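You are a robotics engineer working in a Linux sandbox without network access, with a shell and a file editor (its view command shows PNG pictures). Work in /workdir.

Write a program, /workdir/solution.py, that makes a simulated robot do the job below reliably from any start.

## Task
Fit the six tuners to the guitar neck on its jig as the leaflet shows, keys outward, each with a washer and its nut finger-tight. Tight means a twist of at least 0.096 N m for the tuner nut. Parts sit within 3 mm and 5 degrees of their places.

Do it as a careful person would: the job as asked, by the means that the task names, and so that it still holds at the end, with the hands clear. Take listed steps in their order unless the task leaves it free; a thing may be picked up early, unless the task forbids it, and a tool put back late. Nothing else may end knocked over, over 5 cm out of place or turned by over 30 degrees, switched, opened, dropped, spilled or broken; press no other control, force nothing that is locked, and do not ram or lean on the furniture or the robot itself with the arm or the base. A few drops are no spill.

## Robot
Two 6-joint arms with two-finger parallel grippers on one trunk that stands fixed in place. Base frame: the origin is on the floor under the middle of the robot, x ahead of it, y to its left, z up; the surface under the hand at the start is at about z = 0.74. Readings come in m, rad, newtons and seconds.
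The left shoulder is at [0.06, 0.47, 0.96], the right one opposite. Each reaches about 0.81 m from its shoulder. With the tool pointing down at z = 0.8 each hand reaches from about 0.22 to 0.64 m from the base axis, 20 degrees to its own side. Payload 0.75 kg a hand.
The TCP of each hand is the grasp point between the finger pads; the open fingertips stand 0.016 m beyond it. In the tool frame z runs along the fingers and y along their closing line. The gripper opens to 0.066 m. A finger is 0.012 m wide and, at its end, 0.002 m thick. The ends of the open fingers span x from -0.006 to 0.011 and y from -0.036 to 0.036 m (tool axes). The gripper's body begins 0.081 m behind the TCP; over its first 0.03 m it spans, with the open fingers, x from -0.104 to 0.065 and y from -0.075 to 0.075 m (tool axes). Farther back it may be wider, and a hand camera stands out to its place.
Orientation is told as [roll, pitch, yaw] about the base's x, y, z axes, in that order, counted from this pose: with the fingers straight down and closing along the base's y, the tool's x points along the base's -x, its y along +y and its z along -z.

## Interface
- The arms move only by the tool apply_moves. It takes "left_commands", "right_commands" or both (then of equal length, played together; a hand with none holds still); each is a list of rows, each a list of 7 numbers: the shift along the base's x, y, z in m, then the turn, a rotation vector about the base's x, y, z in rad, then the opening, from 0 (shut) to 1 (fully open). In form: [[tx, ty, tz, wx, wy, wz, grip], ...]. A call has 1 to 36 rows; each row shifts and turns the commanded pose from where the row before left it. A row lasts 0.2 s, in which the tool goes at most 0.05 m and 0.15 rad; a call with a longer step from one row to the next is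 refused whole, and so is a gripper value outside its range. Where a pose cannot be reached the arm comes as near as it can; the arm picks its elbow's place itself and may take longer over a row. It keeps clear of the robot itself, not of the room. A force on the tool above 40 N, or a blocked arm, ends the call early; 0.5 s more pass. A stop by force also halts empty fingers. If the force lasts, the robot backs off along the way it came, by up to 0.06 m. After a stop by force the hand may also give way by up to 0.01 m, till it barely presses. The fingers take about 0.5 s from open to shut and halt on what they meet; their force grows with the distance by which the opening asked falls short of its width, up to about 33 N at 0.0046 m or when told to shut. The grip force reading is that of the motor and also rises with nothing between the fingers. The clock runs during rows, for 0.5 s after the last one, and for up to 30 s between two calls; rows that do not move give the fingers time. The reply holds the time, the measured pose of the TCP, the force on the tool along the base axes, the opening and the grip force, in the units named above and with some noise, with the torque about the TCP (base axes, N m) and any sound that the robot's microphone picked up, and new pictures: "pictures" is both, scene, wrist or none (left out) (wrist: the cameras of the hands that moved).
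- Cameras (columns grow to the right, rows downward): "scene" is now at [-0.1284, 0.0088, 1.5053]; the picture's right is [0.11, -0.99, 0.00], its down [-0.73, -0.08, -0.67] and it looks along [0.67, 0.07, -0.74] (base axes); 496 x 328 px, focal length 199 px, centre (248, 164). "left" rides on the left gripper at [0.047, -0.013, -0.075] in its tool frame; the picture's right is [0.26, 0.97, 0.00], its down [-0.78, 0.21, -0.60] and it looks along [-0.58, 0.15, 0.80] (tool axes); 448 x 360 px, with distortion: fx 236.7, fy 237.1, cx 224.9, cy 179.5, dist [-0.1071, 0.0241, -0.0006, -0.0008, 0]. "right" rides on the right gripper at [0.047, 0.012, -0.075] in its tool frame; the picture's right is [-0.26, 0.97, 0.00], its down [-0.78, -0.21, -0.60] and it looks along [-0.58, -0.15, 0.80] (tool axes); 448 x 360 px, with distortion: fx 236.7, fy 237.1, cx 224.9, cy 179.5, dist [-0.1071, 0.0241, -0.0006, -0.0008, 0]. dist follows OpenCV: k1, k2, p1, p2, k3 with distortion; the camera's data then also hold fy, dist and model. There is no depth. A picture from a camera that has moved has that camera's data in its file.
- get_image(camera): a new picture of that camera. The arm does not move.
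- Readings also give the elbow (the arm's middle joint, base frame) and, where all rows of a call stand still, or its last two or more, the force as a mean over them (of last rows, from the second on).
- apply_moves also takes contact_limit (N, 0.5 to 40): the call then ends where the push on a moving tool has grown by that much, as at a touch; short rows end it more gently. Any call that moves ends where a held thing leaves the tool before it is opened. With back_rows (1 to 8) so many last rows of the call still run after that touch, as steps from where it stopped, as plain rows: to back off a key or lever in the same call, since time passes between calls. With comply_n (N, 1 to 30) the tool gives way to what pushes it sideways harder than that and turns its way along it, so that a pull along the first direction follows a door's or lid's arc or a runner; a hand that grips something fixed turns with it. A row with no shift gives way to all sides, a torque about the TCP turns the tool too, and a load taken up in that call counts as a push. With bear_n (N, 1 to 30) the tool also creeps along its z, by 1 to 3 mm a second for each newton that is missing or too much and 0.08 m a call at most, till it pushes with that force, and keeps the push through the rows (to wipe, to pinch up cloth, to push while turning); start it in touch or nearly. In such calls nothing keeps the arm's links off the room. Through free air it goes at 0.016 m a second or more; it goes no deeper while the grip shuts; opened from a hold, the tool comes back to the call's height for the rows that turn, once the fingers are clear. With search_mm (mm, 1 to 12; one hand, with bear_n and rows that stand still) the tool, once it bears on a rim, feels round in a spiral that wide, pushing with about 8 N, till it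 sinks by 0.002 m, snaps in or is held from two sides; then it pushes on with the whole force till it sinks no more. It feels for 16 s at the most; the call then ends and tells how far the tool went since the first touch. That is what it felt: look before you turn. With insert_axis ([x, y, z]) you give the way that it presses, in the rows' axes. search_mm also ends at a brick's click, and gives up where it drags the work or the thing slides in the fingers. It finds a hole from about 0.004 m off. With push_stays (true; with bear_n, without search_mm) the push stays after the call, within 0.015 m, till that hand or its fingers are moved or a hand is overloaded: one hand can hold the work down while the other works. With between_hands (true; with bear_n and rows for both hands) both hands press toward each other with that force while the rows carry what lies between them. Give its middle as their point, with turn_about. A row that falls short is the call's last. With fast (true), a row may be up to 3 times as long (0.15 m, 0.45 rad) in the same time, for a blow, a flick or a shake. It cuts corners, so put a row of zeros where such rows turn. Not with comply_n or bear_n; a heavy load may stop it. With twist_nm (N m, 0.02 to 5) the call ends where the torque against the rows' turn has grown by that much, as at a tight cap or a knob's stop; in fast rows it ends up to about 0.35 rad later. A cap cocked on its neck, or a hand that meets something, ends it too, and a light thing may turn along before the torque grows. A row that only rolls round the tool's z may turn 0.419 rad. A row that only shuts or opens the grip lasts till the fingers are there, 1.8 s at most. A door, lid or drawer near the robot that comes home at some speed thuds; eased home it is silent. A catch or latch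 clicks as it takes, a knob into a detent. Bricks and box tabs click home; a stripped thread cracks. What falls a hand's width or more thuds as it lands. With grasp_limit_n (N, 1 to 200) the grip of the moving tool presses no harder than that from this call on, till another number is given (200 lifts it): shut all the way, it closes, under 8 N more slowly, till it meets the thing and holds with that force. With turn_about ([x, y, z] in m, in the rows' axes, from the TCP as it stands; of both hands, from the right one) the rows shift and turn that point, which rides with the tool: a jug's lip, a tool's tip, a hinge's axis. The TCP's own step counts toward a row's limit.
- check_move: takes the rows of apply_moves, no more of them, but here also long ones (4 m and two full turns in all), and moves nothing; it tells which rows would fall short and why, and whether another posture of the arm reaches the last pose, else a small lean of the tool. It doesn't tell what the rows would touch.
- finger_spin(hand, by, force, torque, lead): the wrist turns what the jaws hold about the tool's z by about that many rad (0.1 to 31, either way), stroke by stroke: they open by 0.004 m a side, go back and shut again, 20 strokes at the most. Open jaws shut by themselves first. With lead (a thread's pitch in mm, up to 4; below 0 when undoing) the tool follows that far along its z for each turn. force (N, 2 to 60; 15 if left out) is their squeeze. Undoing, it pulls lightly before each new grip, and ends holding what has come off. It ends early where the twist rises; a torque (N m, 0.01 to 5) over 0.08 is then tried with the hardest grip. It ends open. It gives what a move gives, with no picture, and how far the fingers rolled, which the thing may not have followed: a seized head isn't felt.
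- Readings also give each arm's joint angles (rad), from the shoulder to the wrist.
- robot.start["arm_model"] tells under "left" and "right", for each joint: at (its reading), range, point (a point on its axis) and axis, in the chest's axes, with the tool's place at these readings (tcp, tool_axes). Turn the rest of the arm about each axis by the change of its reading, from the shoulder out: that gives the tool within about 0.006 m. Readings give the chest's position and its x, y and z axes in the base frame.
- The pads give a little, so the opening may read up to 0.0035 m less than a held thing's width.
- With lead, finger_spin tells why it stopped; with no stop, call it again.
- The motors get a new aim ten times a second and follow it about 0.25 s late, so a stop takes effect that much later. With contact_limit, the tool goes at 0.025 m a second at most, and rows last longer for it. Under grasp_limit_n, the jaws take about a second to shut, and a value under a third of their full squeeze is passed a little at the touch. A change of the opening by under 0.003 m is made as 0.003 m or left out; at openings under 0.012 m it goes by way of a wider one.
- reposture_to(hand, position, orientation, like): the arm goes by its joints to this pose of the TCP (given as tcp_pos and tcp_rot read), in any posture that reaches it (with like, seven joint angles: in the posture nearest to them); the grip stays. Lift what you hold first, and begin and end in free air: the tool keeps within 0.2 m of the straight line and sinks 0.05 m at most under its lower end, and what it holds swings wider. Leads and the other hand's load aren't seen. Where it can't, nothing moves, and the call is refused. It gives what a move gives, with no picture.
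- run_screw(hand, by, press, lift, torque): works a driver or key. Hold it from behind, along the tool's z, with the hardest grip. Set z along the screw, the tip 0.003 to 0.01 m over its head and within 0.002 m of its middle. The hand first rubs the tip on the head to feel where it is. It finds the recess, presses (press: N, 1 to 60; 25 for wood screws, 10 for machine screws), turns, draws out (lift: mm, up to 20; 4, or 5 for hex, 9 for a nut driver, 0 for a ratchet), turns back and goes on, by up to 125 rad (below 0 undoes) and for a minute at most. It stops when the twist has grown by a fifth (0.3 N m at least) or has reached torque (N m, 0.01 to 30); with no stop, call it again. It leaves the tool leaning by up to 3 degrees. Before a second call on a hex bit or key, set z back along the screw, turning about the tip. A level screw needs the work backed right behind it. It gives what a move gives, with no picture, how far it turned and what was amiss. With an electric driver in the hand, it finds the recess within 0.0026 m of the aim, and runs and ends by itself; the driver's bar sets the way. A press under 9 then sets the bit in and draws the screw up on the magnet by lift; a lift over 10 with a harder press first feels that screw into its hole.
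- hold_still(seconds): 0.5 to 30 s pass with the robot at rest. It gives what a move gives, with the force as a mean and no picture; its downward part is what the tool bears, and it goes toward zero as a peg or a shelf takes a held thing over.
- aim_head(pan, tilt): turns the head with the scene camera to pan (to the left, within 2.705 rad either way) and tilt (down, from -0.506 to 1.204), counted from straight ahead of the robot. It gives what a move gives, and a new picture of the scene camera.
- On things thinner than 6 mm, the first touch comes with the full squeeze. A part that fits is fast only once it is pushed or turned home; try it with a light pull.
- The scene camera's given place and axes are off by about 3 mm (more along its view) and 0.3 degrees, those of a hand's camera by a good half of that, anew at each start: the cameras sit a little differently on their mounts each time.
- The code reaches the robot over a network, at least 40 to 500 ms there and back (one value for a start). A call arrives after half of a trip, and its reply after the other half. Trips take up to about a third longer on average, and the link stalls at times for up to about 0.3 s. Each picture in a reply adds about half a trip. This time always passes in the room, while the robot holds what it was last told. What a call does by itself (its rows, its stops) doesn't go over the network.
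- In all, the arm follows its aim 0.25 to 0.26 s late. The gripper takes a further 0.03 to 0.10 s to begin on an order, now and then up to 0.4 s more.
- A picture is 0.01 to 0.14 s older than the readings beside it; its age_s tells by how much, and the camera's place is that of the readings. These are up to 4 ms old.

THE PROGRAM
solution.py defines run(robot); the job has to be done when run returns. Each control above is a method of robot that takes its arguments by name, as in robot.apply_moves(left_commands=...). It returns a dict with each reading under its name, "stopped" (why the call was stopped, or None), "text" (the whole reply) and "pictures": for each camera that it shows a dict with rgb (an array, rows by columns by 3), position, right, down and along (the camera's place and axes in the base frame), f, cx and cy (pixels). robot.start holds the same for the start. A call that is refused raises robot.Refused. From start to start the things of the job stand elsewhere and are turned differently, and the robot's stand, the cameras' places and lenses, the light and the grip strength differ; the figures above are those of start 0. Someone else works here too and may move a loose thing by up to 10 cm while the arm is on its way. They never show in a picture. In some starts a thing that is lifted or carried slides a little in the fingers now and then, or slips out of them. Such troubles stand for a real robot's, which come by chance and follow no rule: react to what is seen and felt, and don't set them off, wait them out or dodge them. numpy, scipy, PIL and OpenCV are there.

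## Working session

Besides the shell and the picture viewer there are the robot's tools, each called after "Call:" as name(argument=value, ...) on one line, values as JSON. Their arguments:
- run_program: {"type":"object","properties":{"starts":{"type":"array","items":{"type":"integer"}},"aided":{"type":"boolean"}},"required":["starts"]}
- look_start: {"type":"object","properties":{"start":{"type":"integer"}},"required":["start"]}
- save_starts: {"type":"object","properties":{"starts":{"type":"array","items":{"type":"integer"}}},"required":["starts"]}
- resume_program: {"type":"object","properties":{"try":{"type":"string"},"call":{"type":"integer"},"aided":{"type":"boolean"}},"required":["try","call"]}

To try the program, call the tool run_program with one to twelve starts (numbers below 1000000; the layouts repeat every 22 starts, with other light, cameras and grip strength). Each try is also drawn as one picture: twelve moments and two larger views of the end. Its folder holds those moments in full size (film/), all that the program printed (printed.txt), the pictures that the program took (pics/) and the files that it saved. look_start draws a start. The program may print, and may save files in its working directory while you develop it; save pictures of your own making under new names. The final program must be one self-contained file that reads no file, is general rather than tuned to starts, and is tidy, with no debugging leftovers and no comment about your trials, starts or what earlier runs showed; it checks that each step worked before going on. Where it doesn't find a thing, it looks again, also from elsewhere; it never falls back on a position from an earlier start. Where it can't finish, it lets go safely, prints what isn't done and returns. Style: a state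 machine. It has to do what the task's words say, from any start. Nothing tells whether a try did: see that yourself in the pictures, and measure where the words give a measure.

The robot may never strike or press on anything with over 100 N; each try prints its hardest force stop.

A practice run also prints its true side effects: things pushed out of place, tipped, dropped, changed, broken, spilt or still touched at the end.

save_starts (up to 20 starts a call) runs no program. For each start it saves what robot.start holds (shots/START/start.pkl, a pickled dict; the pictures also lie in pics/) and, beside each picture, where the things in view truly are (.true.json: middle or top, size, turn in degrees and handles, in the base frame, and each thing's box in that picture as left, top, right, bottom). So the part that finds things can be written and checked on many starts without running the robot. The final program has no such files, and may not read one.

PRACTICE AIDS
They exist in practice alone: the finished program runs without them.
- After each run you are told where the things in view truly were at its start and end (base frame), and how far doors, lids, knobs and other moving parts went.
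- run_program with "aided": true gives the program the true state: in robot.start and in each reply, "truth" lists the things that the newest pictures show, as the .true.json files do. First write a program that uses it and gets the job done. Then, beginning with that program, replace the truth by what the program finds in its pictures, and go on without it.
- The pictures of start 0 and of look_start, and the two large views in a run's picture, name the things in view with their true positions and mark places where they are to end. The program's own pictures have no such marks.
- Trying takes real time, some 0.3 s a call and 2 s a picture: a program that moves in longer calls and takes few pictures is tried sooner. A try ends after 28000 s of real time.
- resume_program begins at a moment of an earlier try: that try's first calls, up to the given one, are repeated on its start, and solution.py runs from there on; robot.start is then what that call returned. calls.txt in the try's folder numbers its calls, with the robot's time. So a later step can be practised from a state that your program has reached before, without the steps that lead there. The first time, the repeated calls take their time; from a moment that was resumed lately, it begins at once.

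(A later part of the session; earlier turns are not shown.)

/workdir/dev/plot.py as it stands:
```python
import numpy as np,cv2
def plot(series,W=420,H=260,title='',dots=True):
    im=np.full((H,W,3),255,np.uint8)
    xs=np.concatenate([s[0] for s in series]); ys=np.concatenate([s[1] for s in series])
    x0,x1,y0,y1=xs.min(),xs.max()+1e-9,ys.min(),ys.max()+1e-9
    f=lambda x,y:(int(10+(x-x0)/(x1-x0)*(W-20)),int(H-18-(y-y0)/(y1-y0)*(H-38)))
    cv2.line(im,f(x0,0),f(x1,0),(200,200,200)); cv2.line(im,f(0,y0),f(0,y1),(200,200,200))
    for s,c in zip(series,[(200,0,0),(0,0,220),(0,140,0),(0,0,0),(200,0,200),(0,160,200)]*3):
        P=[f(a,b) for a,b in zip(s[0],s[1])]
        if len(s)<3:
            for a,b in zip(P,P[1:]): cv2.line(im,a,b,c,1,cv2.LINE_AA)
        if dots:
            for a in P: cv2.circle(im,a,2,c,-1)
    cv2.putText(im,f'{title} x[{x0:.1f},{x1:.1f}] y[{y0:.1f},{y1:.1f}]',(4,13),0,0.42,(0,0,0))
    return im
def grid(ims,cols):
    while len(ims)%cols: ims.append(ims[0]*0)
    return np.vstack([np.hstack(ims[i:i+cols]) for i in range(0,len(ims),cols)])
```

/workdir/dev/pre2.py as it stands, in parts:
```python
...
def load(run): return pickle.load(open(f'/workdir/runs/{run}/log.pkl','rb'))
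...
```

```bash
cd /workdir/dev; cat src/50_board.py src/60_room.py; cat lg.py; cat pre2.py
```

```text
# ---------------------------------------------------------------- the peg board, washers and nuts
# A washer's or nut's frame stands in the middle of its top face; a nut has flats towards +x and -x.

BOARD, BOARD_TOP, PEG_TOP = rectangle(-0.0725, 0.0725, -0.055, 0.055), TABLE + 0.012, 0.008
WASHER_RADIUS, WASHER_THICKNESS, PIN_RADIUS, PIN_HEIGHT = 0.009, 0.0016, 0.004, 0.0014
NUT_WIDTH, NUT_THICKNESS, BORE_RADIUS, THREAD_PITCH = 0.014, 0.0063, 0.005, 0.001
HEXAGON = circle((0, 0, 0), NUT_WIDTH / np.sqrt(3), 6)[0][:, :2] @ rot_z(np.pi / 2)[:2, :2].T
WASHER_PEGS = lattice([-0.051, -0.017], [-0.034, 0, 0.034], [PEG_TOP + WASHER_THICKNESS])
NUT_PEGS = lattice([0.017, 0.051], [-0.034, 0, 0.034], [PEG_TOP + NUT_THICKNESS])
BOARD_POINTS = np.vstack([lattice(steps(-0.0725, 0.0725, 0.005), steps(-0.055, 0.055, 0.005), [0]),
                          *[circle([*peg[:2], PEG_TOP + 0.002], 0.0065, 8)[0] for peg in (*WASHER_PEGS, *NUT_PEGS)]])
BOARD_PATTERN = Pattern(3 * MM, (grown(BOARD, 0.015), -1), (BOARD, 1),
                        *[(disc(peg, 0.011), 0) for peg in (*WASHER_PEGS, *NUT_PEGS)])


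def board_outline(view, T):
    points, tangents, normals = polygon(BOARD, 0, 0.005, 0.06)
    wall = facing(view, T, points, normals)
    return [Edges(view.blue, points[k], tangents[k], -normals[k], 20, weight) for k, weight in ((~wall, 1.0), (wall, 0.2))]


def spot_board(scene, guess):
    return BOARD_PATTERN.search(scene, scene.blue, guess, 0.3, range(-90, 90, 6))


def locate_board(view, guess, reach=0.11):
    rough, _ = BOARD_PATTERN.search(view, view.blue, guess, reach, np.arange(-36, 37, 3))
    return Fit(view, board_outline, rough, spread(4, 1.5, 0.3, 3), (8, 6, 4, 2.5, 1.5))


def brass_end_ahead(view, board):
    """The full board's pose, turned so that +x points to the nuts."""
    rings = np.vstack([circle(peg, 0.0061, 12)[0] for peg in NUT_PEGS])
    return max([board, board @ flat((0, 0, 0), np.pi)],
               key=lambda T: np.nansum(sample(view.green - view.blue, view.project(place(T, rings)))))


def washer_outline(view, T):
    parts = []
    for radius, outward in ((WASHER_RADIUS, 1), (HOLE_RADIUS, -1)):
        points, tangents, normals = circle((0, 0, 0), radius, int(radius * 4400))
        wall = facing(view, T, points, outward * normals)
        parts.append((points - UP * WASHER_THICKNESS * wall[:, None], tangents, outward * normals))
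    return [Edges(view.rgb.max(2), *joined(parts), 12)]


def pin_outline(view, T):
    """The end of the peg that stands in a washer."""
    points, tangents, normals = circle(UP * PIN_HEIGHT, PIN_RADIUS, 28)
    far = normals @ unit(place(inverse(T), view.eye)) < 0.25
    return [Edges(view.red, points[far], tangents[far], -normals[far], 12)]


def nut_outline(view, T):
    top, bottom = polygon(HEXAGON, 0, 0.0012), polygon(HEXAGON, -NUT_THICKNESS, 0.0012)
    wall = facing(view, T, top[0], top[2])
    return [Edges(view.rgb, *joined([top, [column[wall] for column in bottom], circle((0, 0, 0), BORE_RADIUS, 24)]), 14)]


def find_nut(view, foot, yaw):
    """A fit of the nut on this post, anywhere on its thread."""
    view.hide(cylinder(POST_RADIUS, LOOSE_NUT_TOP, POST_TOP) + foot, 1)
    guesses = [flat(foot + UP * top, yaw) for top in steps(TIGHT_NUT_TOP, LOOSE_NUT_TOP, 1.3 * MM)]
    guesses += around(guesses[-1], 1.6 * MM)
    return best_fit(view, nut_outline, [T @ flat((0, 0, 0), turn * DEG) for T in guesses for turn in (0, -20, 20)], spread(0.4, 1, 1.5, 8))


def washer_shown(view, foot):
    """How much of a ring round this post is grey rather than yellow with wood or brass."""
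    inner, outer = (view.project(circle(foot + UP * WASHER_TOP, radius, 36)[0]) for radius in (0.0074, 0.012))
    inner, outer = (sample(view.red - view.blue, uv[view.open_at(uv)]) for uv in (inner, outer))
    trace("washer %.2f" % np.mean(inner < 0.4 * np.nanmedian(outer)))
    return np.mean(inner < 0.4 * np.nanmedian(outer))


def has_washer(view, foot):
    return washer_shown(view, foot) > 0.4


def has_nut(view, foot, fit):
    """A nut that is high on its thread has a clear outline; one that is low may be dim, but hides the washer."""
    return fit.share > 0.52 or washer_shown(view, foot) < 0.62


def spot_rings(view, kind, T, reach):
    """Places within reach of T, on its level, where a dark ring or a brass spot stands out all round; the clearest first."""
    step, edge = 0.5 * MM, kind.width / 2
    image = -np.log(view.grey + 5) if kind is WASHER else np.log(view.red + 10) - 0.5 * np.log(view.blue + 10)
    plan = view.plan(image, T, (reach + 26 * step,) * 2, step)
    x, y = np.mgrid[-26:27, -26:27] * step
    radii, sectors = np.hypot(x, y), np.floor(np.arctan2(y, x) * 4 / np.pi) % 8
    ring, outside = (radii > HOLE_RADIUS) & (radii < edge), (radii > edge + 0.0007) & (radii < edge + 0.0035)

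    def mean(values, zone):
        return cv2.matchTemplate(np.nan_to_num(values).astype(np.float32), (zone / zone.sum()).astype(np.float32), cv2.TM_CCORR)

    contrasts = np.sort([mean(plan, ring & (sectors == k)) - mean(plan, outside & (sectors == k)) for k in range(8)], 0)
    scores = contrasts[1:5].mean(0) * (mean(np.isnan(plan), radii < edge + 0.003) < 0.01)
    if kind is WASHER:
        through = mean(plan, radii < 0.0045) - mean(plan, outside)
        unevenness = np.sqrt(np.abs(mean(plan ** 2, outside) - mean(plan, outside) ** 2))
        scores -= np.maximum(through, -0.5 * through) + 0.8 * unevenness
    peaks = np.argwhere((scores == cv2.dilate(scores, np.ones((25, 25)))) & (scores > (0.03 if kind is WASHER else 0.2)))
    return [T @ flat([*(peak - (len(scores) - 1) / 2) * step, 0]) for peak in sorted(peaks, key=lambda peak: -scores[tuple(peak)])]


class Kind:
    """Washers or nuts, with the grips that take one off its peg and off a level surface, by lean and azimuth."""

    def __init__(self, name, pegs, outline, width, thickness, reach_down, azimuths, pinch, shut, squeeze):
        self.name, self.pegs, self.outline, self.width, self.thickness = name, pegs, outline, width, thickness
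        self.pinch, self.shut, self.squeeze, self.opening = pinch, shut, squeeze, width + 0.011
        self.body = cylinder(WASHER_RADIUS, -thickness, 0)
        self.peg_grips, self.flat_grips = (
            np.array([[tips(-UP * depth, azimuth * DEG, lean) for azimuth in azimuths] for lean in RING_LEANS])
            for tips, depth in ((tips_at, reach_down), (tips_on, thickness - HOVER)))

    def locate(self, view, guess, reach):
        return best_fit(view, self.outline, around(guess, reach), spread(2, 0.5, 1.5, 5))

    def locate_held(self, view, guess):
        """A ring may shift and tip between the fingers. A picture hardly tells its distance, so that is kept."""
        ray = unit(guess[:3, 3] - view.eye)
        along_pads = unit(np.cross(view.tool[:3, 1], ray))
        axes = np.c_[along_pads, np.cross(ray, along_pads), ray]
        freedom = np.r_[np.array([1.5, 1, 0.5]) * MM, [4 * DEG] * 3]
        for turns, shifts in ((lattice([0], [0], [0]), (0, -1.5, 1.5)),
                              (lattice((0, -10, 10), (0, -8, 8, -16, 16), [0]), (0, -1.5, 1.5, -3, 3))):
            guesses = [moved(turned(guess, rot(axes @ turn * DEG), guess[:3, 3]), along_pads * shift * MM)
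                       for turn in turns for shift in shifts]
            fit = best_fit(view, self.outline, guesses, freedom, axes)
            if fit.share > 0.75:
                break
        return fit


class Ring:
    """A washer or nut that is still to be fitted; it is on a peg, or else lies flat somewhere."""

    def __init__(self, kind, peg=None, pose=None):
        self.kind, self.peg, self.pose, self.misses = kind, peg, pose, 0

    @property
    def grips(self):
        return self.kind.flat_grips if self.peg is None else self.kind.peg_grips

    def locate(self, view):
        """The pose at which to grip the ring, or None if the picture doesn't show it at its place."""
        if self.kind is WASHER and self.peg is None:
            return next(iter(spot_rings(view, WASHER, self.pose, 0.008)), None)
        fit = self.kind.locate(view, self.pose, 4.6 * MM)
        trace("near", fit.count, round(fit.share, 2), (fit.pose[:3, 3] - self.pose[:3, 3]) * 1e3, rotvec(fit.pose[:3, :3] @ self.pose[:3, :3].T) / DEG)
        if self.kind is NUT:
            return level(fit.pose, self.pose[2, 3]) if fit.share > 0.5 else None
        pin = best_fit(view, pin_outline, around(level(fit.pose, self.pose[2, 3]), 1.6 * MM), spread(1, 0.1, 0.1, 0.1))
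        return flat(pin.pose[:3, 3], yaw_of(self.pose)) if fit.share > 0.33 and pin.share > 0.4 else None


RING_LEANS, HOVER = np.array([0, 12, 22, 30, -12, -22, -30, -36, -41, -45, -48, -51]) * DEG, 0.004
HEAD_FACE = NECK_SEAT + POCKET_DEPTH
WASHER_TOP = HEAD_FACE + WASHER_THICKNESS
LOOSE_NUT_TOP, TIGHT_NUT_TOP = 0.0402, WASHER_TOP + NUT_THICKNESS
WASHER = Kind("washer", WASHER_PEGS, washer_outline, 2 * WASHER_RADIUS, WASHER_THICKNESS, 0.007, range(0, 360, 15), 0.0153, 0.0145, 3)
NUT = Kind("nut", NUT_PEGS, nut_outline, NUT_WIDTH, NUT_THICKNESS, 0.009, range(30, 360, 60), 0.0126, 0, 10)


# ---------------------------------------------------------------- what stands where

STAND_POINTS = np.vstack([lattice([STAND_FRONT + 0.008], steps(-0.7, 0.7, 0.008), steps(0.77, STAND_TOP + 0.008, 0.012)),
                          lattice([0.08, 0.11, 0.14], steps(-0.7, 0.7, 0.02), [STAND_TOP + 0.008])])


def leaflet_points(margin):
    half_width, height = np.add(LEAFLET_SIZE, margin)
    return np.array([[LEAFLET_SLOPE * z - margin, y, z] for y in steps(-half_width, half_width, 0.012) for z in steps(0, height, 0.012)])


LEAFLET_SHAPES = [leaflet_points(margin) for margin in (0.008, 0.004, 0, -0.004)]


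class Room:
    """The last seen poses of the things on the table."""

    def __init__(self):
        self.plate = self.leaflet = self.neck = self.neck_place = self.board = None
        self.leaflet_shape = LEAFLET_SHAPES[0]
        self.loose_tuners = []
        self.used_spots = []
        self.tuners_checked = self.neck_on = False
        self.seated, self.washers, self.nuts, self.tight = [], [], [], []
        self.rings = [Ring(kind, peg) for kind in (WASHER, NUT) for peg in kind.pegs]

    def set_board(self, pose):
        self.board = pose
        for ring in self.rings:
            if ring.peg is not None:
                ring.pose = pose @ flat(ring.peg)

    def seat(self, index):
        """The pose of a tuner in its pocket, key outward."""
        return self.plate @ flat(SEATS[index] - UP * POCKET_DEPTH, 0 if SEATS[index, 0] > 0 else np.pi)

    def tuners(self):
        return self.loose_tuners + [self.seat(k) for k in self.seated]

    def ground(self, pose, radius=0.0065):
        """The height of what is known to lie under the pose."""
        points = self.obstacles()
        return points[norm(points[:, :2] - pose[:2, 3], 1) < radius, 2].max(initial=TABLE)

    def obstacles(self, apart_from=None):
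        """Points on everything that the gripper must not touch, leaving out the part at the given pose and what lies under it."""
        things = [(np.eye(4), STAND_POINTS), (self.plate, JIG_POINTS), (self.leaflet, self.leaflet_shape),
                  (self.neck, NECK_POINTS), (self.board, BOARD_POINTS)]
        parts = [(T, TUNER_POINTS) for T in self.tuners()]
        parts += [(self.seat(k), cylinder(WASHER_RADIUS, WASHER_TOP, TIGHT_NUT_TOP)) for k in self.tight]
        parts += [(ring.pose, ring.kind.body) for ring in self.rings if ring.pose is not None]
        things += [(T, points) for T, points in parts if apart_from is None or apart(T, apart_from) > 0.008]
        points = np.vstack([place(T, points) for T, points in things if T is not None])
        if self.neck_on and apart_from is not None and apart(apart_from, self.plate) < 0.06:
            points = points[points[:, 2] > self.neck[2, 3] + MM]
        elif apart_from is not None:
            points = points[norm(points[:, :2] - apart_from[:2, 3], 1) > 0.009]
        return points


def apart(A, B):
    return norm(A[:2, 3] - B[:2, 3])


from pre2 import *
import sys
run,a,b=sys.argv[1],int(sys.argv[2]),int(sys.argv[3]); hand=sys.argv[4] if len(sys.argv)>4 else 'right'; name=sys.argv[5] if len(sys.argv)>5 else None
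L=load(run); base=len(open(f'/workdir/runs/{run}/calls.txt').read().strip().split('\n'))-(len(L)-1)
f=lambda v,d=1:' '.join('%.*f'%(d,x) for x in v)
for i in range(a,b+1):
    if not 0<=i-base<len(L): continue
    n,k,o=L[i-base]
    if 'time' not in o or hand+'_tcp_pos' not in o or n=='get_image': print(i,n); continue
    rows=k.get(hand+'_commands'); p=np.array(o[hand+'_tcp_pos'])
    print(i,len(rows) if rows else n,f(np.sum(rows,0)[:3]*1e3) if rows else '','| p',f(p*1e3),'r',f(np.array(o[hand+'_tcp_rot'])/DEG),'op %.1f'%(o[hand+'_opening']*1e3),'F',f(o[hand+'_ft_force'],0),'|',*['%s t%s y%s'%(f(np.array(t['centre'])*1e3,0),t['tilt'],t['yaw']) for t in o.get('truth',[]) if name and name==t['name'][-len(name):] and norm(t['centre']-p)<0.04])
import glob,pickle,sys
exec(''.join(open(_f).read() for _f in sorted(glob.glob('/workdir/dev/src/*.py'))))
trace=print
from plot import plot,grid
np.set_printoptions(suppress=True,linewidth=200,precision=2)
def load(run): return pickle.load(open(f'/workdir/runs/{run}/log.pkl','rb'))
class _H: pass
def views(run,tag=None,hand=None):
    L=load(run); out=[]
    for d in pickle.load(open(f'/workdir/runs/{run}/views.pkl','rb')):
        if (tag and d['tag']!=tag) or (hand and d['hand']!=hand): continue
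        h=_H(); h.joints=d['joints']; h.opening=d['opening']; h.pose=d['tool']; h.mount=inverse(d['tool'])@d['pose']
        v=View(L[d['n']][2]['pictures'][d['hand']],h); v.n=d['n']; v.tag=d['tag']; v.hand=d['hand']; v.truth=L[d['n']][2].get('truth'); v.run=run; out.append(v)
    return out
def sv(name,im): cv2.imwrite('/workdir/v/'+name,np.clip(im,0,255).astype(np.uint8)[...,::-1])
def draw(v,sets,sc=2,crop=None,gamma=1.0,label=None):
    im=cv2.resize((255*(v.rgb/255)**gamma).astype(np.uint8),None,fx=sc,fy=sc,interpolation=cv2.INTER_CUBIC)
    for P,c in zip(sets,[(0,255,0),(0,255,255),(255,0,255),(255,255,0),(60,120,255)]*9):
        if len(P):
            for q in v.project(P): cv2.circle(im,tuple(np.clip(np.round((q+.5)*sc-.5),-9999,9999).astype(int)),1,c,-1)
    if crop is not None:
        c,r=crop; u=np.round((v.project(np.array(c))+.5)*sc).astype(int); r=int(r*sc); im=cv2.copyMakeBorder(im,2*r,2*r,2*r,2*r,0); u=np.clip(u,-r,[448*sc+r,360*sc+r]).astype(int); im=im[u[1]+r:u[1]+3*r,u[0]+r:u[0]+3*r]
    im=np.ascontiguousarray(im[::-1,::-1]); cv2.putText(im,str(label if label is not None else getattr(v,'n','')),(3,14),0,0.5,(255,255,0)); return im
```

```bash
cd /workdir/dev; for s in 100 79 94 85; do echo "#### $s"; grep -n -A400 "choose_ring" ../runs/060_start$s/out.txt | cut -c1-170 | grep -v "^.*posts" > /tmp/o$s.txt; done; head -50 /tmp/o100.txt; python3 - <<'E'
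import sys
sys.path.insert(0,'/workdir/dev')
from pre2 import *
for s in (100,79,94,85):
    L=load('060_start%d'%s); last={}
    seen=[]
    for i,(n,k,o) in enumerate(L):
        for t in o.get('truth',[]) or []:
            if t['name']=='fibre washer' and t['centre'][2]<0.758: 
                key=tuple(np.round(t['centre'],3))
                if key not in [x[0] for x in seen]: seen.append((key,i,t['tilt']))
    print(s,seen[:12])
E
```

```text
#### 100
#### 79
#### 94
#### 85
170:== choose_ring [361]
171-relocate 1.0 [ 0.17  0.41 -0.85] 0.08535763403058048
172-plan washer 5 right [ 545.54 -156.8 ] lean -12 yaws 42 50 cost 1.40 peg 
173-== pick_ring [364]
174-near 41 0.67 [ 0.51 -0.84 -0.53] [-0.53  1.21 -0.09]
175-  shut 11 [-1.31 -0.25 -1.06] op 17.7 [([0.54, -0.153, 0.762], 7)]
176-  lifted [-0.7   0.27  8.45] op 17.7 [([0.539, -0.153, 0.77], 7)] [0.752]
177-== place_ring [382]
178-   [383] apply_moves stopped: stopped in row 6 (right hand): the held thing left the tool; the commanded pose is now the measured one
179-   [383] ['stopped in row 6 (right hand): the held thing left the tool; the commanded pose is now the measured one']
180-!! TROUBLE Lost a part slipped out of the fingers 383
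181-== recover [383]
182-== next_step [387]
183:== choose_ring [387]
184-== search_ring [387]
186-washer 0.00
187-== look_again [440]
188-== next_step [440]
189:== choose_ring [440]
190-== search_ring [440]
192-washer 0.00
193-== look_again [493]
194-== next_step [493]
195:== choose_ring [493]
196-== search_ring [493]
198-washer 0.00
199-== look_again [545]
200-== give_up [545]
201-Not finished: a washer is lost, and look_again was tried too often. Still to be done: 0 tuners into their pockets, 6 washers, 6 nuts.
202-== finish [545]
100 []
79 []
94 []
85 []
```

```bash
cd /workdir/dev; python3 - <<'E'
from pre2 import *
for s in (100,79,94,85):
    L=load('060_start%d'%s)
    print('####',s,len(L))
    seen={}
    for i,(n,k,o) in enumerate(L):
        for t in o.get('truth',[]) or []:
            if t['name']=='fibre washer':
                key=(tuple(np.round(np.array(t['centre'])/0.004).astype(int)))
                seen.setdefault(key,[i,i,t['centre'],t['tilt'],0]); seen[key][1]=i; seen[key][4]+=1
    for k,v in seen.items():
        if v[1]-v[0]>25: print(v)
E
ls ../runs/060_start100; tail -5 ../runs/060_start100/calls.txt; cat stray.py
```

```text
#### 100 547
[0, 378, [0.539, -0.152, 0.761], 0, 379]
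[0, 534, [0.573, -0.154, 0.761], 0, 161]
[0, 534, [0.607, -0.156, 0.761], 0, 125]
[0, 534, [0.538, -0.186, 0.761], 0, 156]
[0, 534, [0.571, -0.188, 0.761], 0, 150]
[0, 534, [0.605, -0.19, 0.761], 0, 143]
[383, 534, [0.546, -0.155, 0.759], 56, 58]
#### 79 795
[0, 561, [0.543, -0.132, 0.761], 0, 350]
[0, 562, [0.576, -0.141, 0.761], 0, 292]
[0, 562, [0.609, -0.151, 0.761], 0, 298]
[0, 561, [0.534, -0.165, 0.761], 0, 248]
[0, 604, [0.566, -0.174, 0.761], 0, 267]
[0, 605, [0.599, -0.184, 0.761], 0, 147]
[562, 782, [0.533, -0.164, 0.761], 0, 82]
[563, 782, [0.574, -0.14, 0.761], 0, 73]
[563, 605, [0.607, -0.149, 0.761], 0, 18]
[581, 794, [0.519, -0.022, 0.779], 0, 135]
[606, 782, [0.605, -0.149, 0.761], 0, 59]
[606, 782, [0.596, -0.182, 0.761], 0, 41]
#### 94 1306
[0, 799, [0.455, -0.08, 0.761], 0, 279]
[0, 1031, [0.489, -0.079, 0.761], 0, 446]
[0, 687, [0.523, -0.078, 0.761], 0, 167]
[0, 848, [0.456, -0.114, 0.761], 0, 467]
[0, 921, [0.49, -0.113, 0.761], 0, 307]
[0, 737, [0.524, -0.112, 0.761], 0, 160]
[703, 1305, [0.368, 0.078, 0.779], 0, 368]
[739, 1293, [0.52, -0.111, 0.76], 60, 301]
[817, 1305, [0.369, 0.154, 0.779], 0, 306]
[848, 922, [0.491, -0.111, 0.761], 0, 2]
[848, 1000, [0.521, -0.109, 0.76], 61, 46]
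[881, 1305, [0.368, 0.116, 0.779], 0, 239]
[959, 1305, [0.417, 0.077, 0.779], 0, 304]
[1055, 1300, [0.418, 0.155, 0.779], 0, 156]
#### 85 755
[0, 363, [0.476, -0.144, 0.761], 0, 355]
[0, 492, [0.51, -0.149, 0.761], 0, 446]
[0, 664, [0.544, -0.153, 0.761], 0, 534]
[0, 411, [0.472, -0.178, 0.761], 0, 151]
[0, 457, [0.506, -0.182, 0.761], 0, 108]
[0, 712, [0.539, -0.187, 0.761], 0, 244]
[382, 692, [0.418, -0.022, 0.779], 0, 237]
[440, 754, [0.419, 0.017, 0.779], 0, 232]
[471, 754, [0.467, -0.022, 0.779], 0, 179]
[502, 727, [0.418, 0.054, 0.799], 2, 10]
[504, 730, [0.419, 0.058, 0.801], 2, 13]
[515, 733, [0.419, 0.058, 0.797], 2, 3]
[516, 736, [0.42, 0.058, 0.794], 29, 4]
[517, 749, [0.419, 0.062, 0.786], 89, 177]
[693, 754, [0.419, -0.022, 0.779], 0, 62]
calls.txt
ck
film
film.png
log.pkl
out.txt
pics
printed.txt
solution.py
views.pkl
542 879.6 s get_image
543 885.6 s apply_moves
544 892.1 s apply_moves
545 892.3 s get_image
546 899.8 s apply_moves
# washers seen away from the posts after the first nut was planned
import pickle,sys,glob,re,numpy as np
for run in sorted(glob.glob('/workdir/runs/%s_start*'%sys.argv[1])):
    L=pickle.load(open(run+'/log.pkl','rb')); txt=open(run+'/out.txt').read()
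    m=re.search(r'== plan_strokes \[(\d+)',txt)
    if not m: continue
    seen={}; nuts={}
    for n,e in enumerate(L):
        for x in e[2].get('truth') or []:
            if n>int(m.group(1)) and x['name']=='fibre washer' and (abs(x['centre'][2]-0.779)>0.0025 or x['tilt']>8): seen.setdefault(tuple(np.round(x['centre'],2)),n)
            if x['name']=='tuner nut' and x['centre'][2]>0.775 and x['centre'][2]<0.79: nuts[tuple(np.round(np.array(x['centre'][:2])/0.0125))]=x['centre'][2]
    print(run[-11:],list(seen.items())[:4],sorted(nuts.values())[:3])
```

```bash
cd /workdir/dev; python3 lg.py 060_start100 374 386 right washer; echo; grep -n -B3 -A22 "pick_ring \[7[12]" ../runs/060_start94/out.txt | cut -c1-170 | head -40; python3 lg.py 060_start94 728 742 right washer
```

```text
374 1 3.0 -5.2 -0.4 | p 542.5 -156.3 774.1 r 3.0 -11.0 39.4 op 28.9 F 6 5 -2 | 539 -152 761 t0 y-93.0 573 -154 761 t0 y-93.0 538 -186 761 t0 y-93.0
375 1 0.0 -0.2 2.0 | p 541.9 -156.5 774.0 r 3.1 -10.9 39.4 op 28.9 F 8 6 -3 | 539 -152 761 t0 y-93.0 573 -154 761 t0 y-93.0 538 -186 761 t0 y-93.0
376 1 2.1 0.8 -5.1 | p 542.6 -156.4 774.7 r 3.0 -11.0 39.5 op 28.9 F -10 -6 2 | 539 -152 761 t0 y-93.0 573 -154 761 t0 y-93.0 538 -186 761 t0 y-93.0
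377 1 0.0 0.0 0.0 | p 543.0 -156.1 774.8 r 3.0 -11.1 39.7 op 23.1 F -7 -3 2 | 539 -152 761 t0 y-93.0 573 -154 761 t0 y-93.0 538 -186 761 t0 y-93.0
378 1 0.0 0.0 0.0 | p 543.3 -155.8 775.0 r 3.0 -11.3 39.9 op 17.7 F -5 -1 2 | 540 -153 762 t7 y-93.0 573 -154 761 t0 y-93.0 538 -186 761 t0 y-93.0
379 1 3.3 1.6 20.4 | p 544.5 -155.0 784.6 r 3.2 -10.3 40.1 op 17.7 F -5 -2 -3 | 541 -152 771 t7 y-93.0 573 -154 761 t0 y-93.0 538 -186 761 t0 y-93.0
380 1 -7.4 3.1 -3.7 | p 543.0 -157.0 780.7 r 3.1 -10.1 39.4 op 17.7 F 14 7 -4 | 539 -154 767 t7 y-94.0 573 -154 761 t0 y-93.0 538 -186 761 t0 y-93.0
381 1 2.5 2.3 2.2 | p 541.9 -156.4 782.2 r 3.1 -9.8 39.3 op 17.7 F -2 -3 -3 | 539 -154 769 t7 y-94.0 573 -154 761 t0 y-93.0 538 -186 761 t0 y-93.0
382 1 0.9 -0.2 -0.7 | p 542.7 -155.3 783.4 r 3.1 -10.0 39.4 op 17.7 F -4 -2 -2 | 539 -153 770 t7 y-94.0 573 -154 761 t0 y-93.0 538 -186 761 t0 y-93.0
383 10 -126.6 126.8 26.1 | p 502.0 -107.5 834.8 r 3.1 -10.7 43.0 op 12.9 F 2 2 0 |
384 apply_moves  | p 501.9 -107.5 834.8 r 3.1 -10.7 43.0 op 12.9 F 2 2 1 |
385 apply_moves  | p 501.9 -107.5 834.7 r 3.1 -10.7 43.0 op 12.9 F 2 1 1 |
386 1 0.0 0.0 0.0 | p 500.9 -107.7 834.2 r 3.2 -10.4 42.9 op 29.9 F -4 -3 -1 |

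286-== choose_ring [727]
287-relocate 1.0 [-0.45 -0.73 -2.21] -0.2507125573584694
288-plan washer 4 right [ 523.99 -111.16] lean 30 yaws -88 260 cost 2.26 peg 
289:== pick_ring [729]
290-near 34 0.56 [ 0.44 -0.04 -0.4 ] [-0.04 -0.21  5.74]
291-  shut 45 [-0.23  1.25  0.73] op 15.0 [([0.52, -0.111, 0.76], 61)]
292-== put_ring_off [778]
293-== choose_ring [778]
294-relocate 1.0 [ 0.06  0.17 -2.35] 0.11187815483837278
295-plan washer 1 left [454.79 -79.49] lean 30 yaws 107 40 cost 2.28 peg 
296-== pick_ring [780]
297-near 32 0.59 [ 0.92  0.33 -0.29] [ 0.11 -0.03 -0.45]
298-  shut 13 [ 1.81  0.22 -3.48] op 16.4 [([0.454, -0.08, 0.762], 10)]
299-  lifted [0.41 0.37 9.74] op 16.4 [([0.454, -0.08, 0.772], 11)] []
300-== place_ring [802]
301-in hand 45 0.98 [-2.22  0.21 -1.2 ] [ 1.97  1.23 -0.03] [([0.369, 0.155, 0.805], 11)]
302-  posts 42 0.35 [-0.65  0.25 -0.15]
303-in hand 45 0.98 [ 0.   -0.09 -0.04] [ 0.96  1.02 -0.  ] [([0.366, 0.153, 0.8], 11)]
304-  posts 53 0.44 [-0.84  0.56  0.02]
305-  settled [-0.02 -0.21  1.  ]
306-== press_washer [818]
307-before [([0.369, 0.154, 0.779], 0)]
308-    down 6 [-1.43 -0.02 -0.77] 2
309-== check_washer [834]
310-  posts 65 0.39 [-0.75  1.08  0.21]
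311-after True [([0.368, 0.154, 0.779], 0)]
728 15 98.3 -227.0 21.9 | p 471.0 -139.3 865.5 r 3.0 32.6 108.4 op 66.0 F -13 -13 0 |
729 get_image
730 32 57.4 16.9 -74.0 | p 530.2 -122.2 794.3 r -2.0 32.7 -91.3 op 30.1 F 1 1 4 | 524 -112 761 t0 y-88.0
731 get_image
732 1 0.3 -0.7 -13.7 | p 530.4 -123.1 781.2 r -1.9 32.7 -91.2 op 30.1 F 0 1 4 | 524 -112 761 t0 y-88.0
733 1 0.5 7.1 1.2 | p 531.6 -122.9 777.8 r -2.3 32.6 -91.9 op 30.1 F -11 -7 3 | 524 -112 761 t0 y-88.0
734 1 0.6 0.8 1.2 | p 532.9 -120.9 779.3 r -2.3 32.6 -91.9 op 30.1 F -11 -6 2 | 524 -112 761 t0 y-88.0
735 1 3.5 -5.4 0.2 | p 532.6 -121.1 779.7 r -2.7 32.6 -91.8 op 30.1 F -12 -6 4 | 524 -112 761 t0 y-88.0
736 1 -2.2 0.3 5.7 | p 532.6 -121.8 779.3 r -2.7 32.5 -91.9 op 30.1 F 7 3 -2 | 524 -112 761 t0 y-88.0
737 1 0.0 0.0 0.0 | p 531.4 -123.3 775.7 r -2.7 32.3 -91.9 op 21.8 F 11 5 -4 | 524 -112 761 t0 y-88.0
738 1 1.1 7.0 4.4 | p 534.2 -119.9 783.5 r -2.8 32.4 -92.1 op 21.9 F -8 -5 0 | 526 -112 761 t0 y-95.0
739 1 -0.2 -7.1 -4.4 | p 533.5 -120.5 781.7 r -2.5 32.4 -91.5 op 21.8 F 7 4 -0 | 520 -111 760 t60 y-92.0
740 1 -1.0 -0.6 -1.0 | p 531.4 -122.2 778.4 r -2.8 32.3 -91.7 op 21.8 F 9 4 -2 | 520 -111 760 t60 y-94.0
741 1 -0.7 6.3 0.1 | p 531.4 -121.5 778.6 r -2.9 32.3 -92.1 op 21.8 F -7 -5 1 | 520 -111 760 t60 y-94.0
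742 1 3.0 -5.3 -2.5 | p 531.5 -121.5 778.6 r -2.8 32.3 -91.8 op 21.8 F -7 -3 0 | 520 -111 760 t60 y-94.0
```

```bash
cd /workdir/dev; sed -n '/choose_ring \[56/,/look_again/p' ../runs/060_start79/out.txt | cut -c1-170 | head -60; echo; sed -n '/place_ring \[50/,/give_up/p' ../runs/060_start85/out.txt | cut -c1-170 | head -50;  python3 lg.py 060_start85 508 524 right washer
```

```text
508 1 -0.2 0.5 -0.9 | p 416.4 53.3 807.3 r -0.5 21.1 -101.1 op 17.6 F -4 -8 -0 | 419 55 799 t2 y-9.0
509 1 -0.2 0.4 1.3 | p 416.1 53.8 807.6 r -0.5 21.2 -101.1 op 17.6 F -6 -8 -2 | 418 56 799 t2 y-9.0
510 get_image
511 1 4.1 -5.6 6.0 | p 415.6 52.5 807.4 r -0.6 20.9 -101.0 op 17.6 F 6 8 -3 | 418 54 799 t2 y-9.0
512 1 -5.7 3.7 -5.5 | p 417.2 53.2 806.8 r -0.4 21.3 -101.1 op 17.6 F 9 10 -2 | 419 55 798 t2 y-9.0
513 1 0.3 2.4 0.4 | p 415.2 54.2 806.7 r -0.5 21.2 -101.1 op 17.6 F -0 -3 -2 | 417 56 798 t2 y-9.0
514 1 3.9 -5.5 -4.6 | p 414.0 52.4 802.0 r -0.5 21.1 -100.9 op 17.6 F 8 13 -2 | 416 54 793 t2 y-9.0
515 1 2.2 2.5 -7.1 | p 416.7 55.8 805.2 r -0.2 21.8 -100.8 op 17.6 F -11 -12 1 | 419 58 797 t2 y-9.0
516 1 -2.0 -2.9 -5.6 | p 417.5 55.8 801.8 r 0.0 22.2 -100.8 op 17.9 F 4 8 2 | 420 58 794 t29 y-11.0
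517 1 -5.8 2.9 0.8 | p 414.7 52.7 793.9 r -0.2 21.8 -101.1 op 13.8 F -1 -2 0 | 419 62 786 t89 y-56.0 419 17 779 t0 y131.0
518 apply_moves  | p 414.6 52.7 793.9 r -0.2 21.8 -101.1 op 13.8 F -1 -1 -0 | 419 62 786 t90 y-58.0 419 17 779 t0 y131.0
519 1 0.0 0.0 0.0 | p 414.2 52.9 794.0 r -0.3 21.8 -101.2 op 29.8 F 1 2 1 | 419 62 786 t90 y-58.0 419 17 779 t0 y131.0
520 4 1.5 1.3 50.8 | p 415.1 52.5 828.3 r -0.2 21.5 -101.4 op 29.8 F 2 2 -5 |
521 5 14.1 4.6 5.1 | p 427.7 60.7 838.6 r 0.0 37.0 -109.1 op 65.6 F 8 12 -3 |
522 get_image
523 1 3.5 -9.4 -0.1 | p 433.0 51.7 840.2 r -0.4 37.4 -109.7 op 65.6 F 10 12 -4 |
524 get_image
```

```bash
cd /workdir/dev; awk '/choose_ring/{f=1} f' ../runs/060_start79/out.txt | cut -c1-170 | head -52;  python3 lg.py 060_start79 619 634 left washer;python3 lg.py 060_start79 619 634 right washer | head -3
```

```text
== choose_ring [548]
relocate 1.0 [ 0.42  2.07 -1.85] -0.2502898367436664
plan washer 5 right [ 544.3  -130.41] lean 22 yaws -121 240 cost 2.05 peg 
== pick_ring [551]
near 39 0.64 [-0.36 -0.58 -0.47] [-0.01 -0.22  1.89]
  shut 7 [0.82 0.64 0.29] op 16.4 [([0.541, -0.131, 0.763], 2)]
  lifted [0.31 0.73 8.7 ] op 16.4 [([0.542, -0.13, 0.771], 3)] [0.752]
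== place_ring [563]
in hand 43 1.0 [ 0.74 -0.24  0.33] [-0.08  1.72 -0.03] [([0.518, -0.02, 0.806], 2)]
  posts 53 0.44 [-1.43 -0.1  -0.44]
in hand 43 1.0 [ 0.02  0.02 -0.02] [ 0.09  1.27 -0.02] [([0.517, -0.022, 0.8], 2)]
  posts 52 0.43 [-1.37 -0.07 -0.5 ]
  settled [-0.11  0.45 -0.37]
== press_washer [582]
before [([0.519, -0.022, 0.779], 0)]
    down 3 [ 0.65 -0.37  0.37] 2
== check_washer [590]
  posts 94 0.47 [-1.31 -0.05 -0.5 ]
after True [([0.518, -0.022, 0.779], 0)]
washer 1.00
== next_step [591]
== choose_ring [591]
relocate 1.0 [-1.49  0.03 -1.9 ] 0.853400103282668
plan washer 3 right [ 565.88 -172.37] lean 30 yaws -105 240 cost 2.34 peg 
== pick_ring [593]
near 40 0.66 [ 0.13 -0.22 -0.39] [-0.09 -0.19 -0.06]
  shut 9 [-1.24 -0.7   0.86] op 17.2 [([0.564, -0.173, 0.763], 18)]
  lifted [1.23 0.66 8.53] op 17.2 [([0.565, -0.172, 0.772], 19)] []
== place_ring [607]
in hand 44 0.98 [-0.16 -0.32 -0.15] [2.04 0.6  0.  ] [([0.518, 0.017, 0.806], 17)]
  posts 57 0.52 [-1.36  0.25 -0.4 ]
in hand 45 1.0 [-0.01 -0.01 -0.03] [ 1.06 -0.3  -0.01] [([0.516, 0.016, 0.8], 17)]
  posts 42 0.52 [-1.    0.51 -0.19]
  settled [0.2  0.41 0.58]
== press_washer [627]
before [([0.519, 0.016, 0.779], 0)]
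    down 3 [ 1.13 -0.88  0.96] 2
== check_washer [635]
  posts 84 0.42 [-0.25  0.17 -0.67]
after True []
washer 0.00
== search_ring [636]
  posts 105 0.52 [-0.6   0.   -0.21]
washer 0.00
== look_again [688]
== next_step [688]
== choose_ring [688]
== search_ring [688]
  posts 106 0.44 [-0.48  0.17 -0.07]
washer 0.00
== look_again [740]
== next_step [740]
619 apply_moves  | p 295.2 517.3 960.6 r 0.7 0.3 -4.0 op 62.4 F 0 -0 -1 |
620 apply_moves  | p 295.2 517.3 960.6 r 0.7 0.3 -4.0 op 62.4 F 0 -1 -1 |
621 apply_moves  | p 295.2 517.3 960.6 r 0.7 0.3 -4.0 op 62.4 F -0 1 0 |
622 apply_moves  | p 295.2 517.3 960.6 r 0.7 0.3 -4.0 op 62.4 F 0 0 0 |
623 apply_moves  | p 295.2 517.3 960.6 r 0.7 0.3 -4.0 op 62.4 F 1 -0 -0 |
624 apply_moves  | p 295.2 517.3 960.6 r 0.7 0.3 -4.0 op 62.4 F 1 0 -0 |
625 apply_moves  | p 295.2 517.3 960.6 r 0.7 0.3 -4.0 op 62.4 F 1 1 1 |
626 apply_moves  | p 295.2 517.3 960.6 r 0.7 0.3 -4.0 op 62.4 F -0 -0 1 |
627 apply_moves  | p 295.2 517.3 960.6 r 0.7 0.3 -4.0 op 62.4 F 1 0 -0 |
628 apply_moves  | p 295.2 517.3 960.6 r 0.7 0.3 -4.0 op 62.4 F 1 -1 -0 |
629 apply_moves  | p 295.2 517.3 960.6 r 0.7 0.3 -4.0 op 62.4 F 0 -0 0 |
630 apply_moves  | p 295.2 517.3 960.6 r 0.7 0.3 -4.0 op 62.4 F 0 0 -0 |
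631 apply_moves  | p 295.2 517.3 960.6 r 0.7 0.3 -4.0 op 62.4 F 1 -0 -0 |
632 apply_moves  | p 295.2 517.3 960.6 r 0.7 0.3 -4.0 op 62.4 F 1 -1 0 |
633 apply_moves  | p 295.2 517.3 960.6 r 0.7 0.3 -4.0 op 62.4 F 1 0 0 |
634 apply_moves  | p 295.2 517.3 960.6 r 0.7 0.2 -4.0 op 62.4 F 1 -0 1 |
619 1 1.0 -0.2 -1.3 | p 508.2 14.0 802.4 r 5.7 27.6 -110.3 op 17.2 F -13 -12 2 | 517 16 799 t17 y-120.0
620 1 -4.6 5.5 5.0 | p 507.8 15.0 804.8 r 5.8 27.4 -110.4 op 17.2 F -12 -13 1 | 517 17 801 t17 y-120.0
621 1 3.4 -6.3 -2.6 | p 507.9 16.0 804.7 r 5.8 27.8 -110.1 op 17.2 F 6 7 1 | 517 18 801 t17 y-120.0
```

```bash
cd /workdir/dev; python3 lg.py 060_start79 625 638 right washer; python3 - <<'E'
from pre2 import *
L=load('060_start79')
for i in range(630,len(L)):
    t=[ (x['centre'],x['tilt']) for x in (L[i][2].get('truth') or []) if x['name']=='fibre washer' and abs(x['centre'][2]-0.761)>0.0015 and not (abs(x['centre'][0]-0.519)<0.002 and abs(x['centre'][1]+0.022)<0.002)]
    if t: print(i,t)
E
grep -i -n "washer" ../runs/060_start79/printed.txt | head
```

```text
625 1 -1.5 -0.7 -11.7 | p 507.0 14.6 793.3 r 6.2 28.3 -110.3 op 17.2 F 1 1 3 | 517 16 789 t16 y-121.0
626 1 0.0 0.0 0.0 | p 506.2 14.0 791.1 r 6.1 28.0 -110.4 op 25.2 F -4 -4 4 | 518 -22 779 t0 y-97.0 519 16 779 t0 y-124.0
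627 1 3.6 3.0 24.7 | p 505.9 13.6 793.3 r 6.1 27.7 -110.4 op 25.2 F 7 7 -6 | 519 16 779 t0 y-124.0
628 1 0.0 0.0 0.0 | p 505.8 13.6 794.6 r 6.2 27.8 -110.4 op 25.2 F 7 8 -5 | 519 16 779 t0 y-124.0
629 1 1.8 2.8 -0.8 | p 508.5 16.3 801.6 r 6.4 28.2 -110.2 op 25.2 F -8 -8 -2 | 519 16 779 t0 y-124.0
630 1 0.0 0.0 0.0 | p 508.4 17.0 802.2 r 6.3 28.4 -110.4 op 12.2 F -1 -1 -0 | 519 16 779 t0 y-124.0
631 2 -1.3 -6.0 -15.5 | p 507.2 15.2 792.3 r 6.4 29.1 -110.4 op 12.2 F 10 10 1 | 519 16 779 t0 y-124.0
632 1 -0.5 -0.2 -9.6 | p 508.6 16.4 792.5 r 6.7 30.0 -110.3 op 12.2 F 5 4 3 | 518 16 765 t1 y-127.0
633 1 0.8 1.0 -0.9 | p 508.5 16.4 792.4 r 6.7 30.0 -110.3 op 12.2 F -7 -8 5 | 518 16 765 t1 y-127.0
634 4 5.8 4.1 46.4 | p 509.1 15.0 808.9 r 6.1 27.3 -110.2 op 12.2 F 0 -1 -6 |
635 1 0.0 0.0 0.0 | p 510.1 16.1 814.5 r 6.1 27.3 -110.1 op 45.2 F -3 -2 -5 |
636 get_image
637 4 16.1 -1.3 12.6 | p 525.9 19.3 828.3 r 7.0 35.0 -109.6 op 66.0 F 15 14 -4 |
638 get_image
630 [([0.519, 0.016, 0.779], 0)]
631 [([0.519, 0.016, 0.779], 0)]
632 [([0.518, 0.016, 0.765], 1)]
633 [([0.518, 0.016, 0.765], 1)]
634 [([0.518, 0.016, 0.765], 0)]
635 [([0.518, 0.016, 0.765], 0)]
```

```bash
cd /workdir/dev; python3 lg.py 060_start91 1085 1112 left nut | cut -c1-140 | head -5; python3 lg.py 060_start91 1085 1112 right nut| cut -c1-140; awk '/plan_strokes/{f=1} f' ../runs/060_start91/out.txt | cut -c1-170 | head -42
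```

```text
1085 apply_moves  | p 295.7 515.2 961.6 r 0.3 0.3 -1.3 op 61.8 F 0 -0 1 |
1086 apply_moves  | p 295.7 515.2 961.6 r 0.3 0.3 -1.3 op 61.8 F -0 -0 0 |
1087 apply_moves  | p 295.7 515.2 961.6 r 0.3 0.3 -1.3 op 61.8 F 1 -0 -0 |
1088 apply_moves  | p 295.7 515.2 961.6 r 0.3 0.3 -1.3 op 61.8 F -0 0 -0 |
1089 apply_moves  | p 295.7 515.2 961.6 r 0.3 0.3 -1.3 op 61.8 F 0 0 -0 |
1085 1 0.9 -0.4 -1.4 | p 469.6 -74.5 809.0 r 1.5 -10.2 38.0 op 13.8 F -8 -9 3 | 468 -71 797 t1 y-110.0
1086 1 -0.7 -3.5 -0.3 | p 469.2 -74.5 806.9 r 1.5 -10.4 38.0 op 13.8 F 4 3 1 | 468 -72 795 t1 y-110.0
1087 1 1.0 -2.9 -8.7 | p 469.4 -75.4 802.8 r 1.5 -10.9 38.2 op 13.8 F 0 2 2 | 468 -72 791 t1 y-110.0
1088 1 -1.3 6.8 2.8 | p 469.7 -74.9 802.6 r 1.6 -10.4 38.0 op 13.8 F -10 -10 2 | 468 -72 791 t1 y-110.0
1089 1 0.6 -0.1 -1.2 | p 469.6 -75.2 800.8 r 1.5 -10.2 38.0 op 13.8 F -11 -10 0 | 468 -72 789 t1 y-110.0
1090 1 0.0 0.0 0.0 | p 469.3 -75.5 800.7 r 1.5 -10.1 38.0 op 20.8 F -0 1 0 | 468 -72 789 t0 y-110.0
1091 2 1.2 2.1 33.9 | p 468.8 -73.3 818.9 r 1.5 -10.1 38.1 op 20.8 F 2 1 -5 | 468 -72 789 t0 y-110.0
1092 20 -5.5 -9.2 -17.4 | p 465.1 -75.3 823.2 r 0.3 -2.8 158.3 op 44.8 F 1 1 3 | 468 -72 789 t0 y-110.0
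1093 get_image
1094 1 -3.8 5.9 -12.8 | p 465.5 -73.2 809.2 r 0.3 -1.7 156.7 op 33.0 F -0 -1 3 | 468 -72 789 t0 y-110.0
1095 1 -1.3 -0.2 -2.9 | p 464.1 -73.8 806.1 r 0.5 -1.8 156.7 op 29.8 F 2 2 3 | 468 -72 789 t0 y-110.0
1096 1 -0.4 0.1 -1.8 | p 463.8 -73.6 804.8 r 0.5 -1.8 156.7 op 29.8 F 3 0 3 | 468 -72 789 t0 y-110.0
1097 1 0.0 0.0 0.0 | p 462.3 -73.7 801.0 r 0.7 -1.9 156.6 op 21.1 F 4 4 2 | 468 -72 789 t0 y-110.0
1098 1 0.0 0.0 0.0 | p 462.0 -72.9 800.8 r 0.6 -1.8 156.7 op 13.8 F -6 -5 -0 | 467 -73 789 t0 y-111.0
1099 36 6.2 -2.7 16.6 | p 467.0 -81.0 804.2 r -3.0 -0.4 -103.9 op 13.4 F 11 10 -4 | 467 -72 792 t1 y-12.0
1100 1 -0.5 0.1 0.2 | p 466.0 -80.6 804.3 r -2.8 -0.7 -111.4 op 13.4 F 15 13 -3 | 467 -72 792 t1 y-19.0
1101 1 0.0 0.0 0.0 | p 465.4 -79.7 804.3 r -2.8 -0.5 -111.6 op 30.4 F 9 8 -4 | 467 -72 792 t2 y-19.0
1102 36 -0.8 3.6 0.2 | p 461.7 -71.8 804.8 r -0.1 -2.1 158.9 op 30.4 F 4 5 -4 | 467 -72 792 t2 y-19.0
1103 4 2.6 -5.0 -0.4 | p 464.5 -76.2 805.3 r -1.1 -2.1 -171.7 op 30.4 F 9 10 -4 | 467 -72 792 t2 y-19.0
1104 1 -5.3 4.6 -1.9 | p 463.9 -74.8 805.2 r -1.2 -2.0 -171.7 op 30.4 F 11 9 -3 | 467 -72 792 t2 y-19.0
1105 1 3.7 -5.3 -1.6 | p 464.1 -75.3 803.5 r -1.2 -1.9 -171.6 op 30.4 F 12 11 -3 | 467 -72 792 t2 y-19.0
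1106 1 0.0 0.0 0.0 | p 464.0 -77.1 800.7 r -1.2 -2.0 -171.5 op 20.2 F 13 14 -4 | 467 -72 792 t2 y-19.0
1107 1 0.0 0.0 0.0 | p 463.4 -76.4 800.9 r -1.4 -2.1 -171.4 op 13.8 F 2 2 -0 | 468 -73 792 t2 y-19.0
1108 36 1.9 0.0 2.1 | p 467.9 -80.9 800.5 r -2.3 0.9 -81.5 op 13.4 F 12 11 -6 | 466 -73 791 t1 y70.0
1109 4 -3.8 1.8 0.5 | p 465.4 -80.8 800.6 r -2.3 -0.4 -111.2 op 13.4 F 17 13 -6 | 466 -73 791 t1 y41.0
1110 1 0.0 0.0 0.0 | p 464.4 -79.0 802.9 r -2.1 -0.1 -111.4 op 30.4 F 13 11 -3 | 467 -73 792 t2 y40.0
1111 36 -0.8 3.5 0.1 | p 460.3 -72.2 803.5 r 0.5 -1.5 159.1 op 30.4 F 7 9 -4 | 467 -73 792 t2 y40.0
1112 4 2.6 -5.0 -0.4 | p 462.9 -76.8 803.2 r -0.8 -1.4 -171.1 op 30.4 F 11 12 -4 | 467 -73 792 t2 y40.0
== plan_strokes [1091]
strokes right lean 0.0 from 250.00000000000003 span 309.99999999999994 cost 0.43 0.03
== check_nut [1092]
  posts 75 0.47 [-0.53  0.01  0.28]
nut 69 0.97 [-0.03  0.12 39.89] -2 expected 40.2 [([0.468, -0.072, 0.789], 0)]
== grip_nut [1094]
top 40.20 yaw 518 0 4 [ 1.58 -0.83  3.37] op 13.8 h 4.82 4.63
== turn_nut [1098]
     turned 268 [0.19 1.5  0.03] op 13.4 0.14 [(0.792, -19.0)]    
== grip_nut [1103]
top 39.46 yaw 550 0 4 [0.04 0.31 2.64] op 13.8 h 4.45 4.62
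== turn_nut [1107]
     turned 300 [0.73 1.63 2.9 ] op 13.4 0.17 [(0.791, 41.0)]    
== grip_nut [1112]
top 38.62 yaw 551 0 2 [ 0.82  1.11 -2.72] op 13.8 h 7.91 9.14
== turn_nut [1114]
     turned 301 [-1.23 -0.92 -0.2 ] op 13.4 0.07 [(0.791, 100.0)]    
== grip_nut [1119]
top 37.79 yaw 550 0 3 [ 0.66 -0.51  0.08] op 13.4 h 5.36 5.51
== turn_nut [1122]
     turned 299 [0.12 2.35 0.84] op 13.1 0.12 [(0.79, 161.0)]    
== grip_nut [1127]
top 36.96 yaw 551 0 2 [-0.96  0.91 -1.07] op 13.8 h 5.52 5.82
== turn_nut [1129]
     turned 301 [-0.16 -0.3   0.03] op 13.4 0.11 [(0.789, -140.0)]    
== grip_nut [1134]
top 36.12 yaw 549 0 2 [ 1.05  0.59 -1.47] op 13.8 h 4.48 5.39
== turn_nut [1136]
     turned 300 [-0.42  0.91 -0.36] op 13.4 0.07 [(0.788, -80.0)]    
== grip_nut [1141]
   [1143] apply_moves stopped: stopped in row 1 (right hand): the held thing left the tool; the commanded pose is now the measured one
   [1143] ['stopped in row 1 (right hand): the held thing left the tool; the commanded pose is now the measured one']
!! TROUBLE Lost a part slipped out of the fingers 1143
== recover [1143]
== next_step [1145]
== plan_strokes [1145]
strokes right lean 0.0 from 250.00000000000003 span 309.99999999999994 cost 0.43 0.03
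== check_nut [1146]
  posts 77 0.5 [-1.21 -0.95 -0.08]
nut 54 0.75 [ 0.27 -0.84 40.23] 0 expected 35.3 [([0.467, -0.073, 0.788], 1)]
== grip_nut [1148]
top 40.20 yaw 549 0 5 [0.29 0.57 0.68] op 13.4 h 7.41 7.32
```

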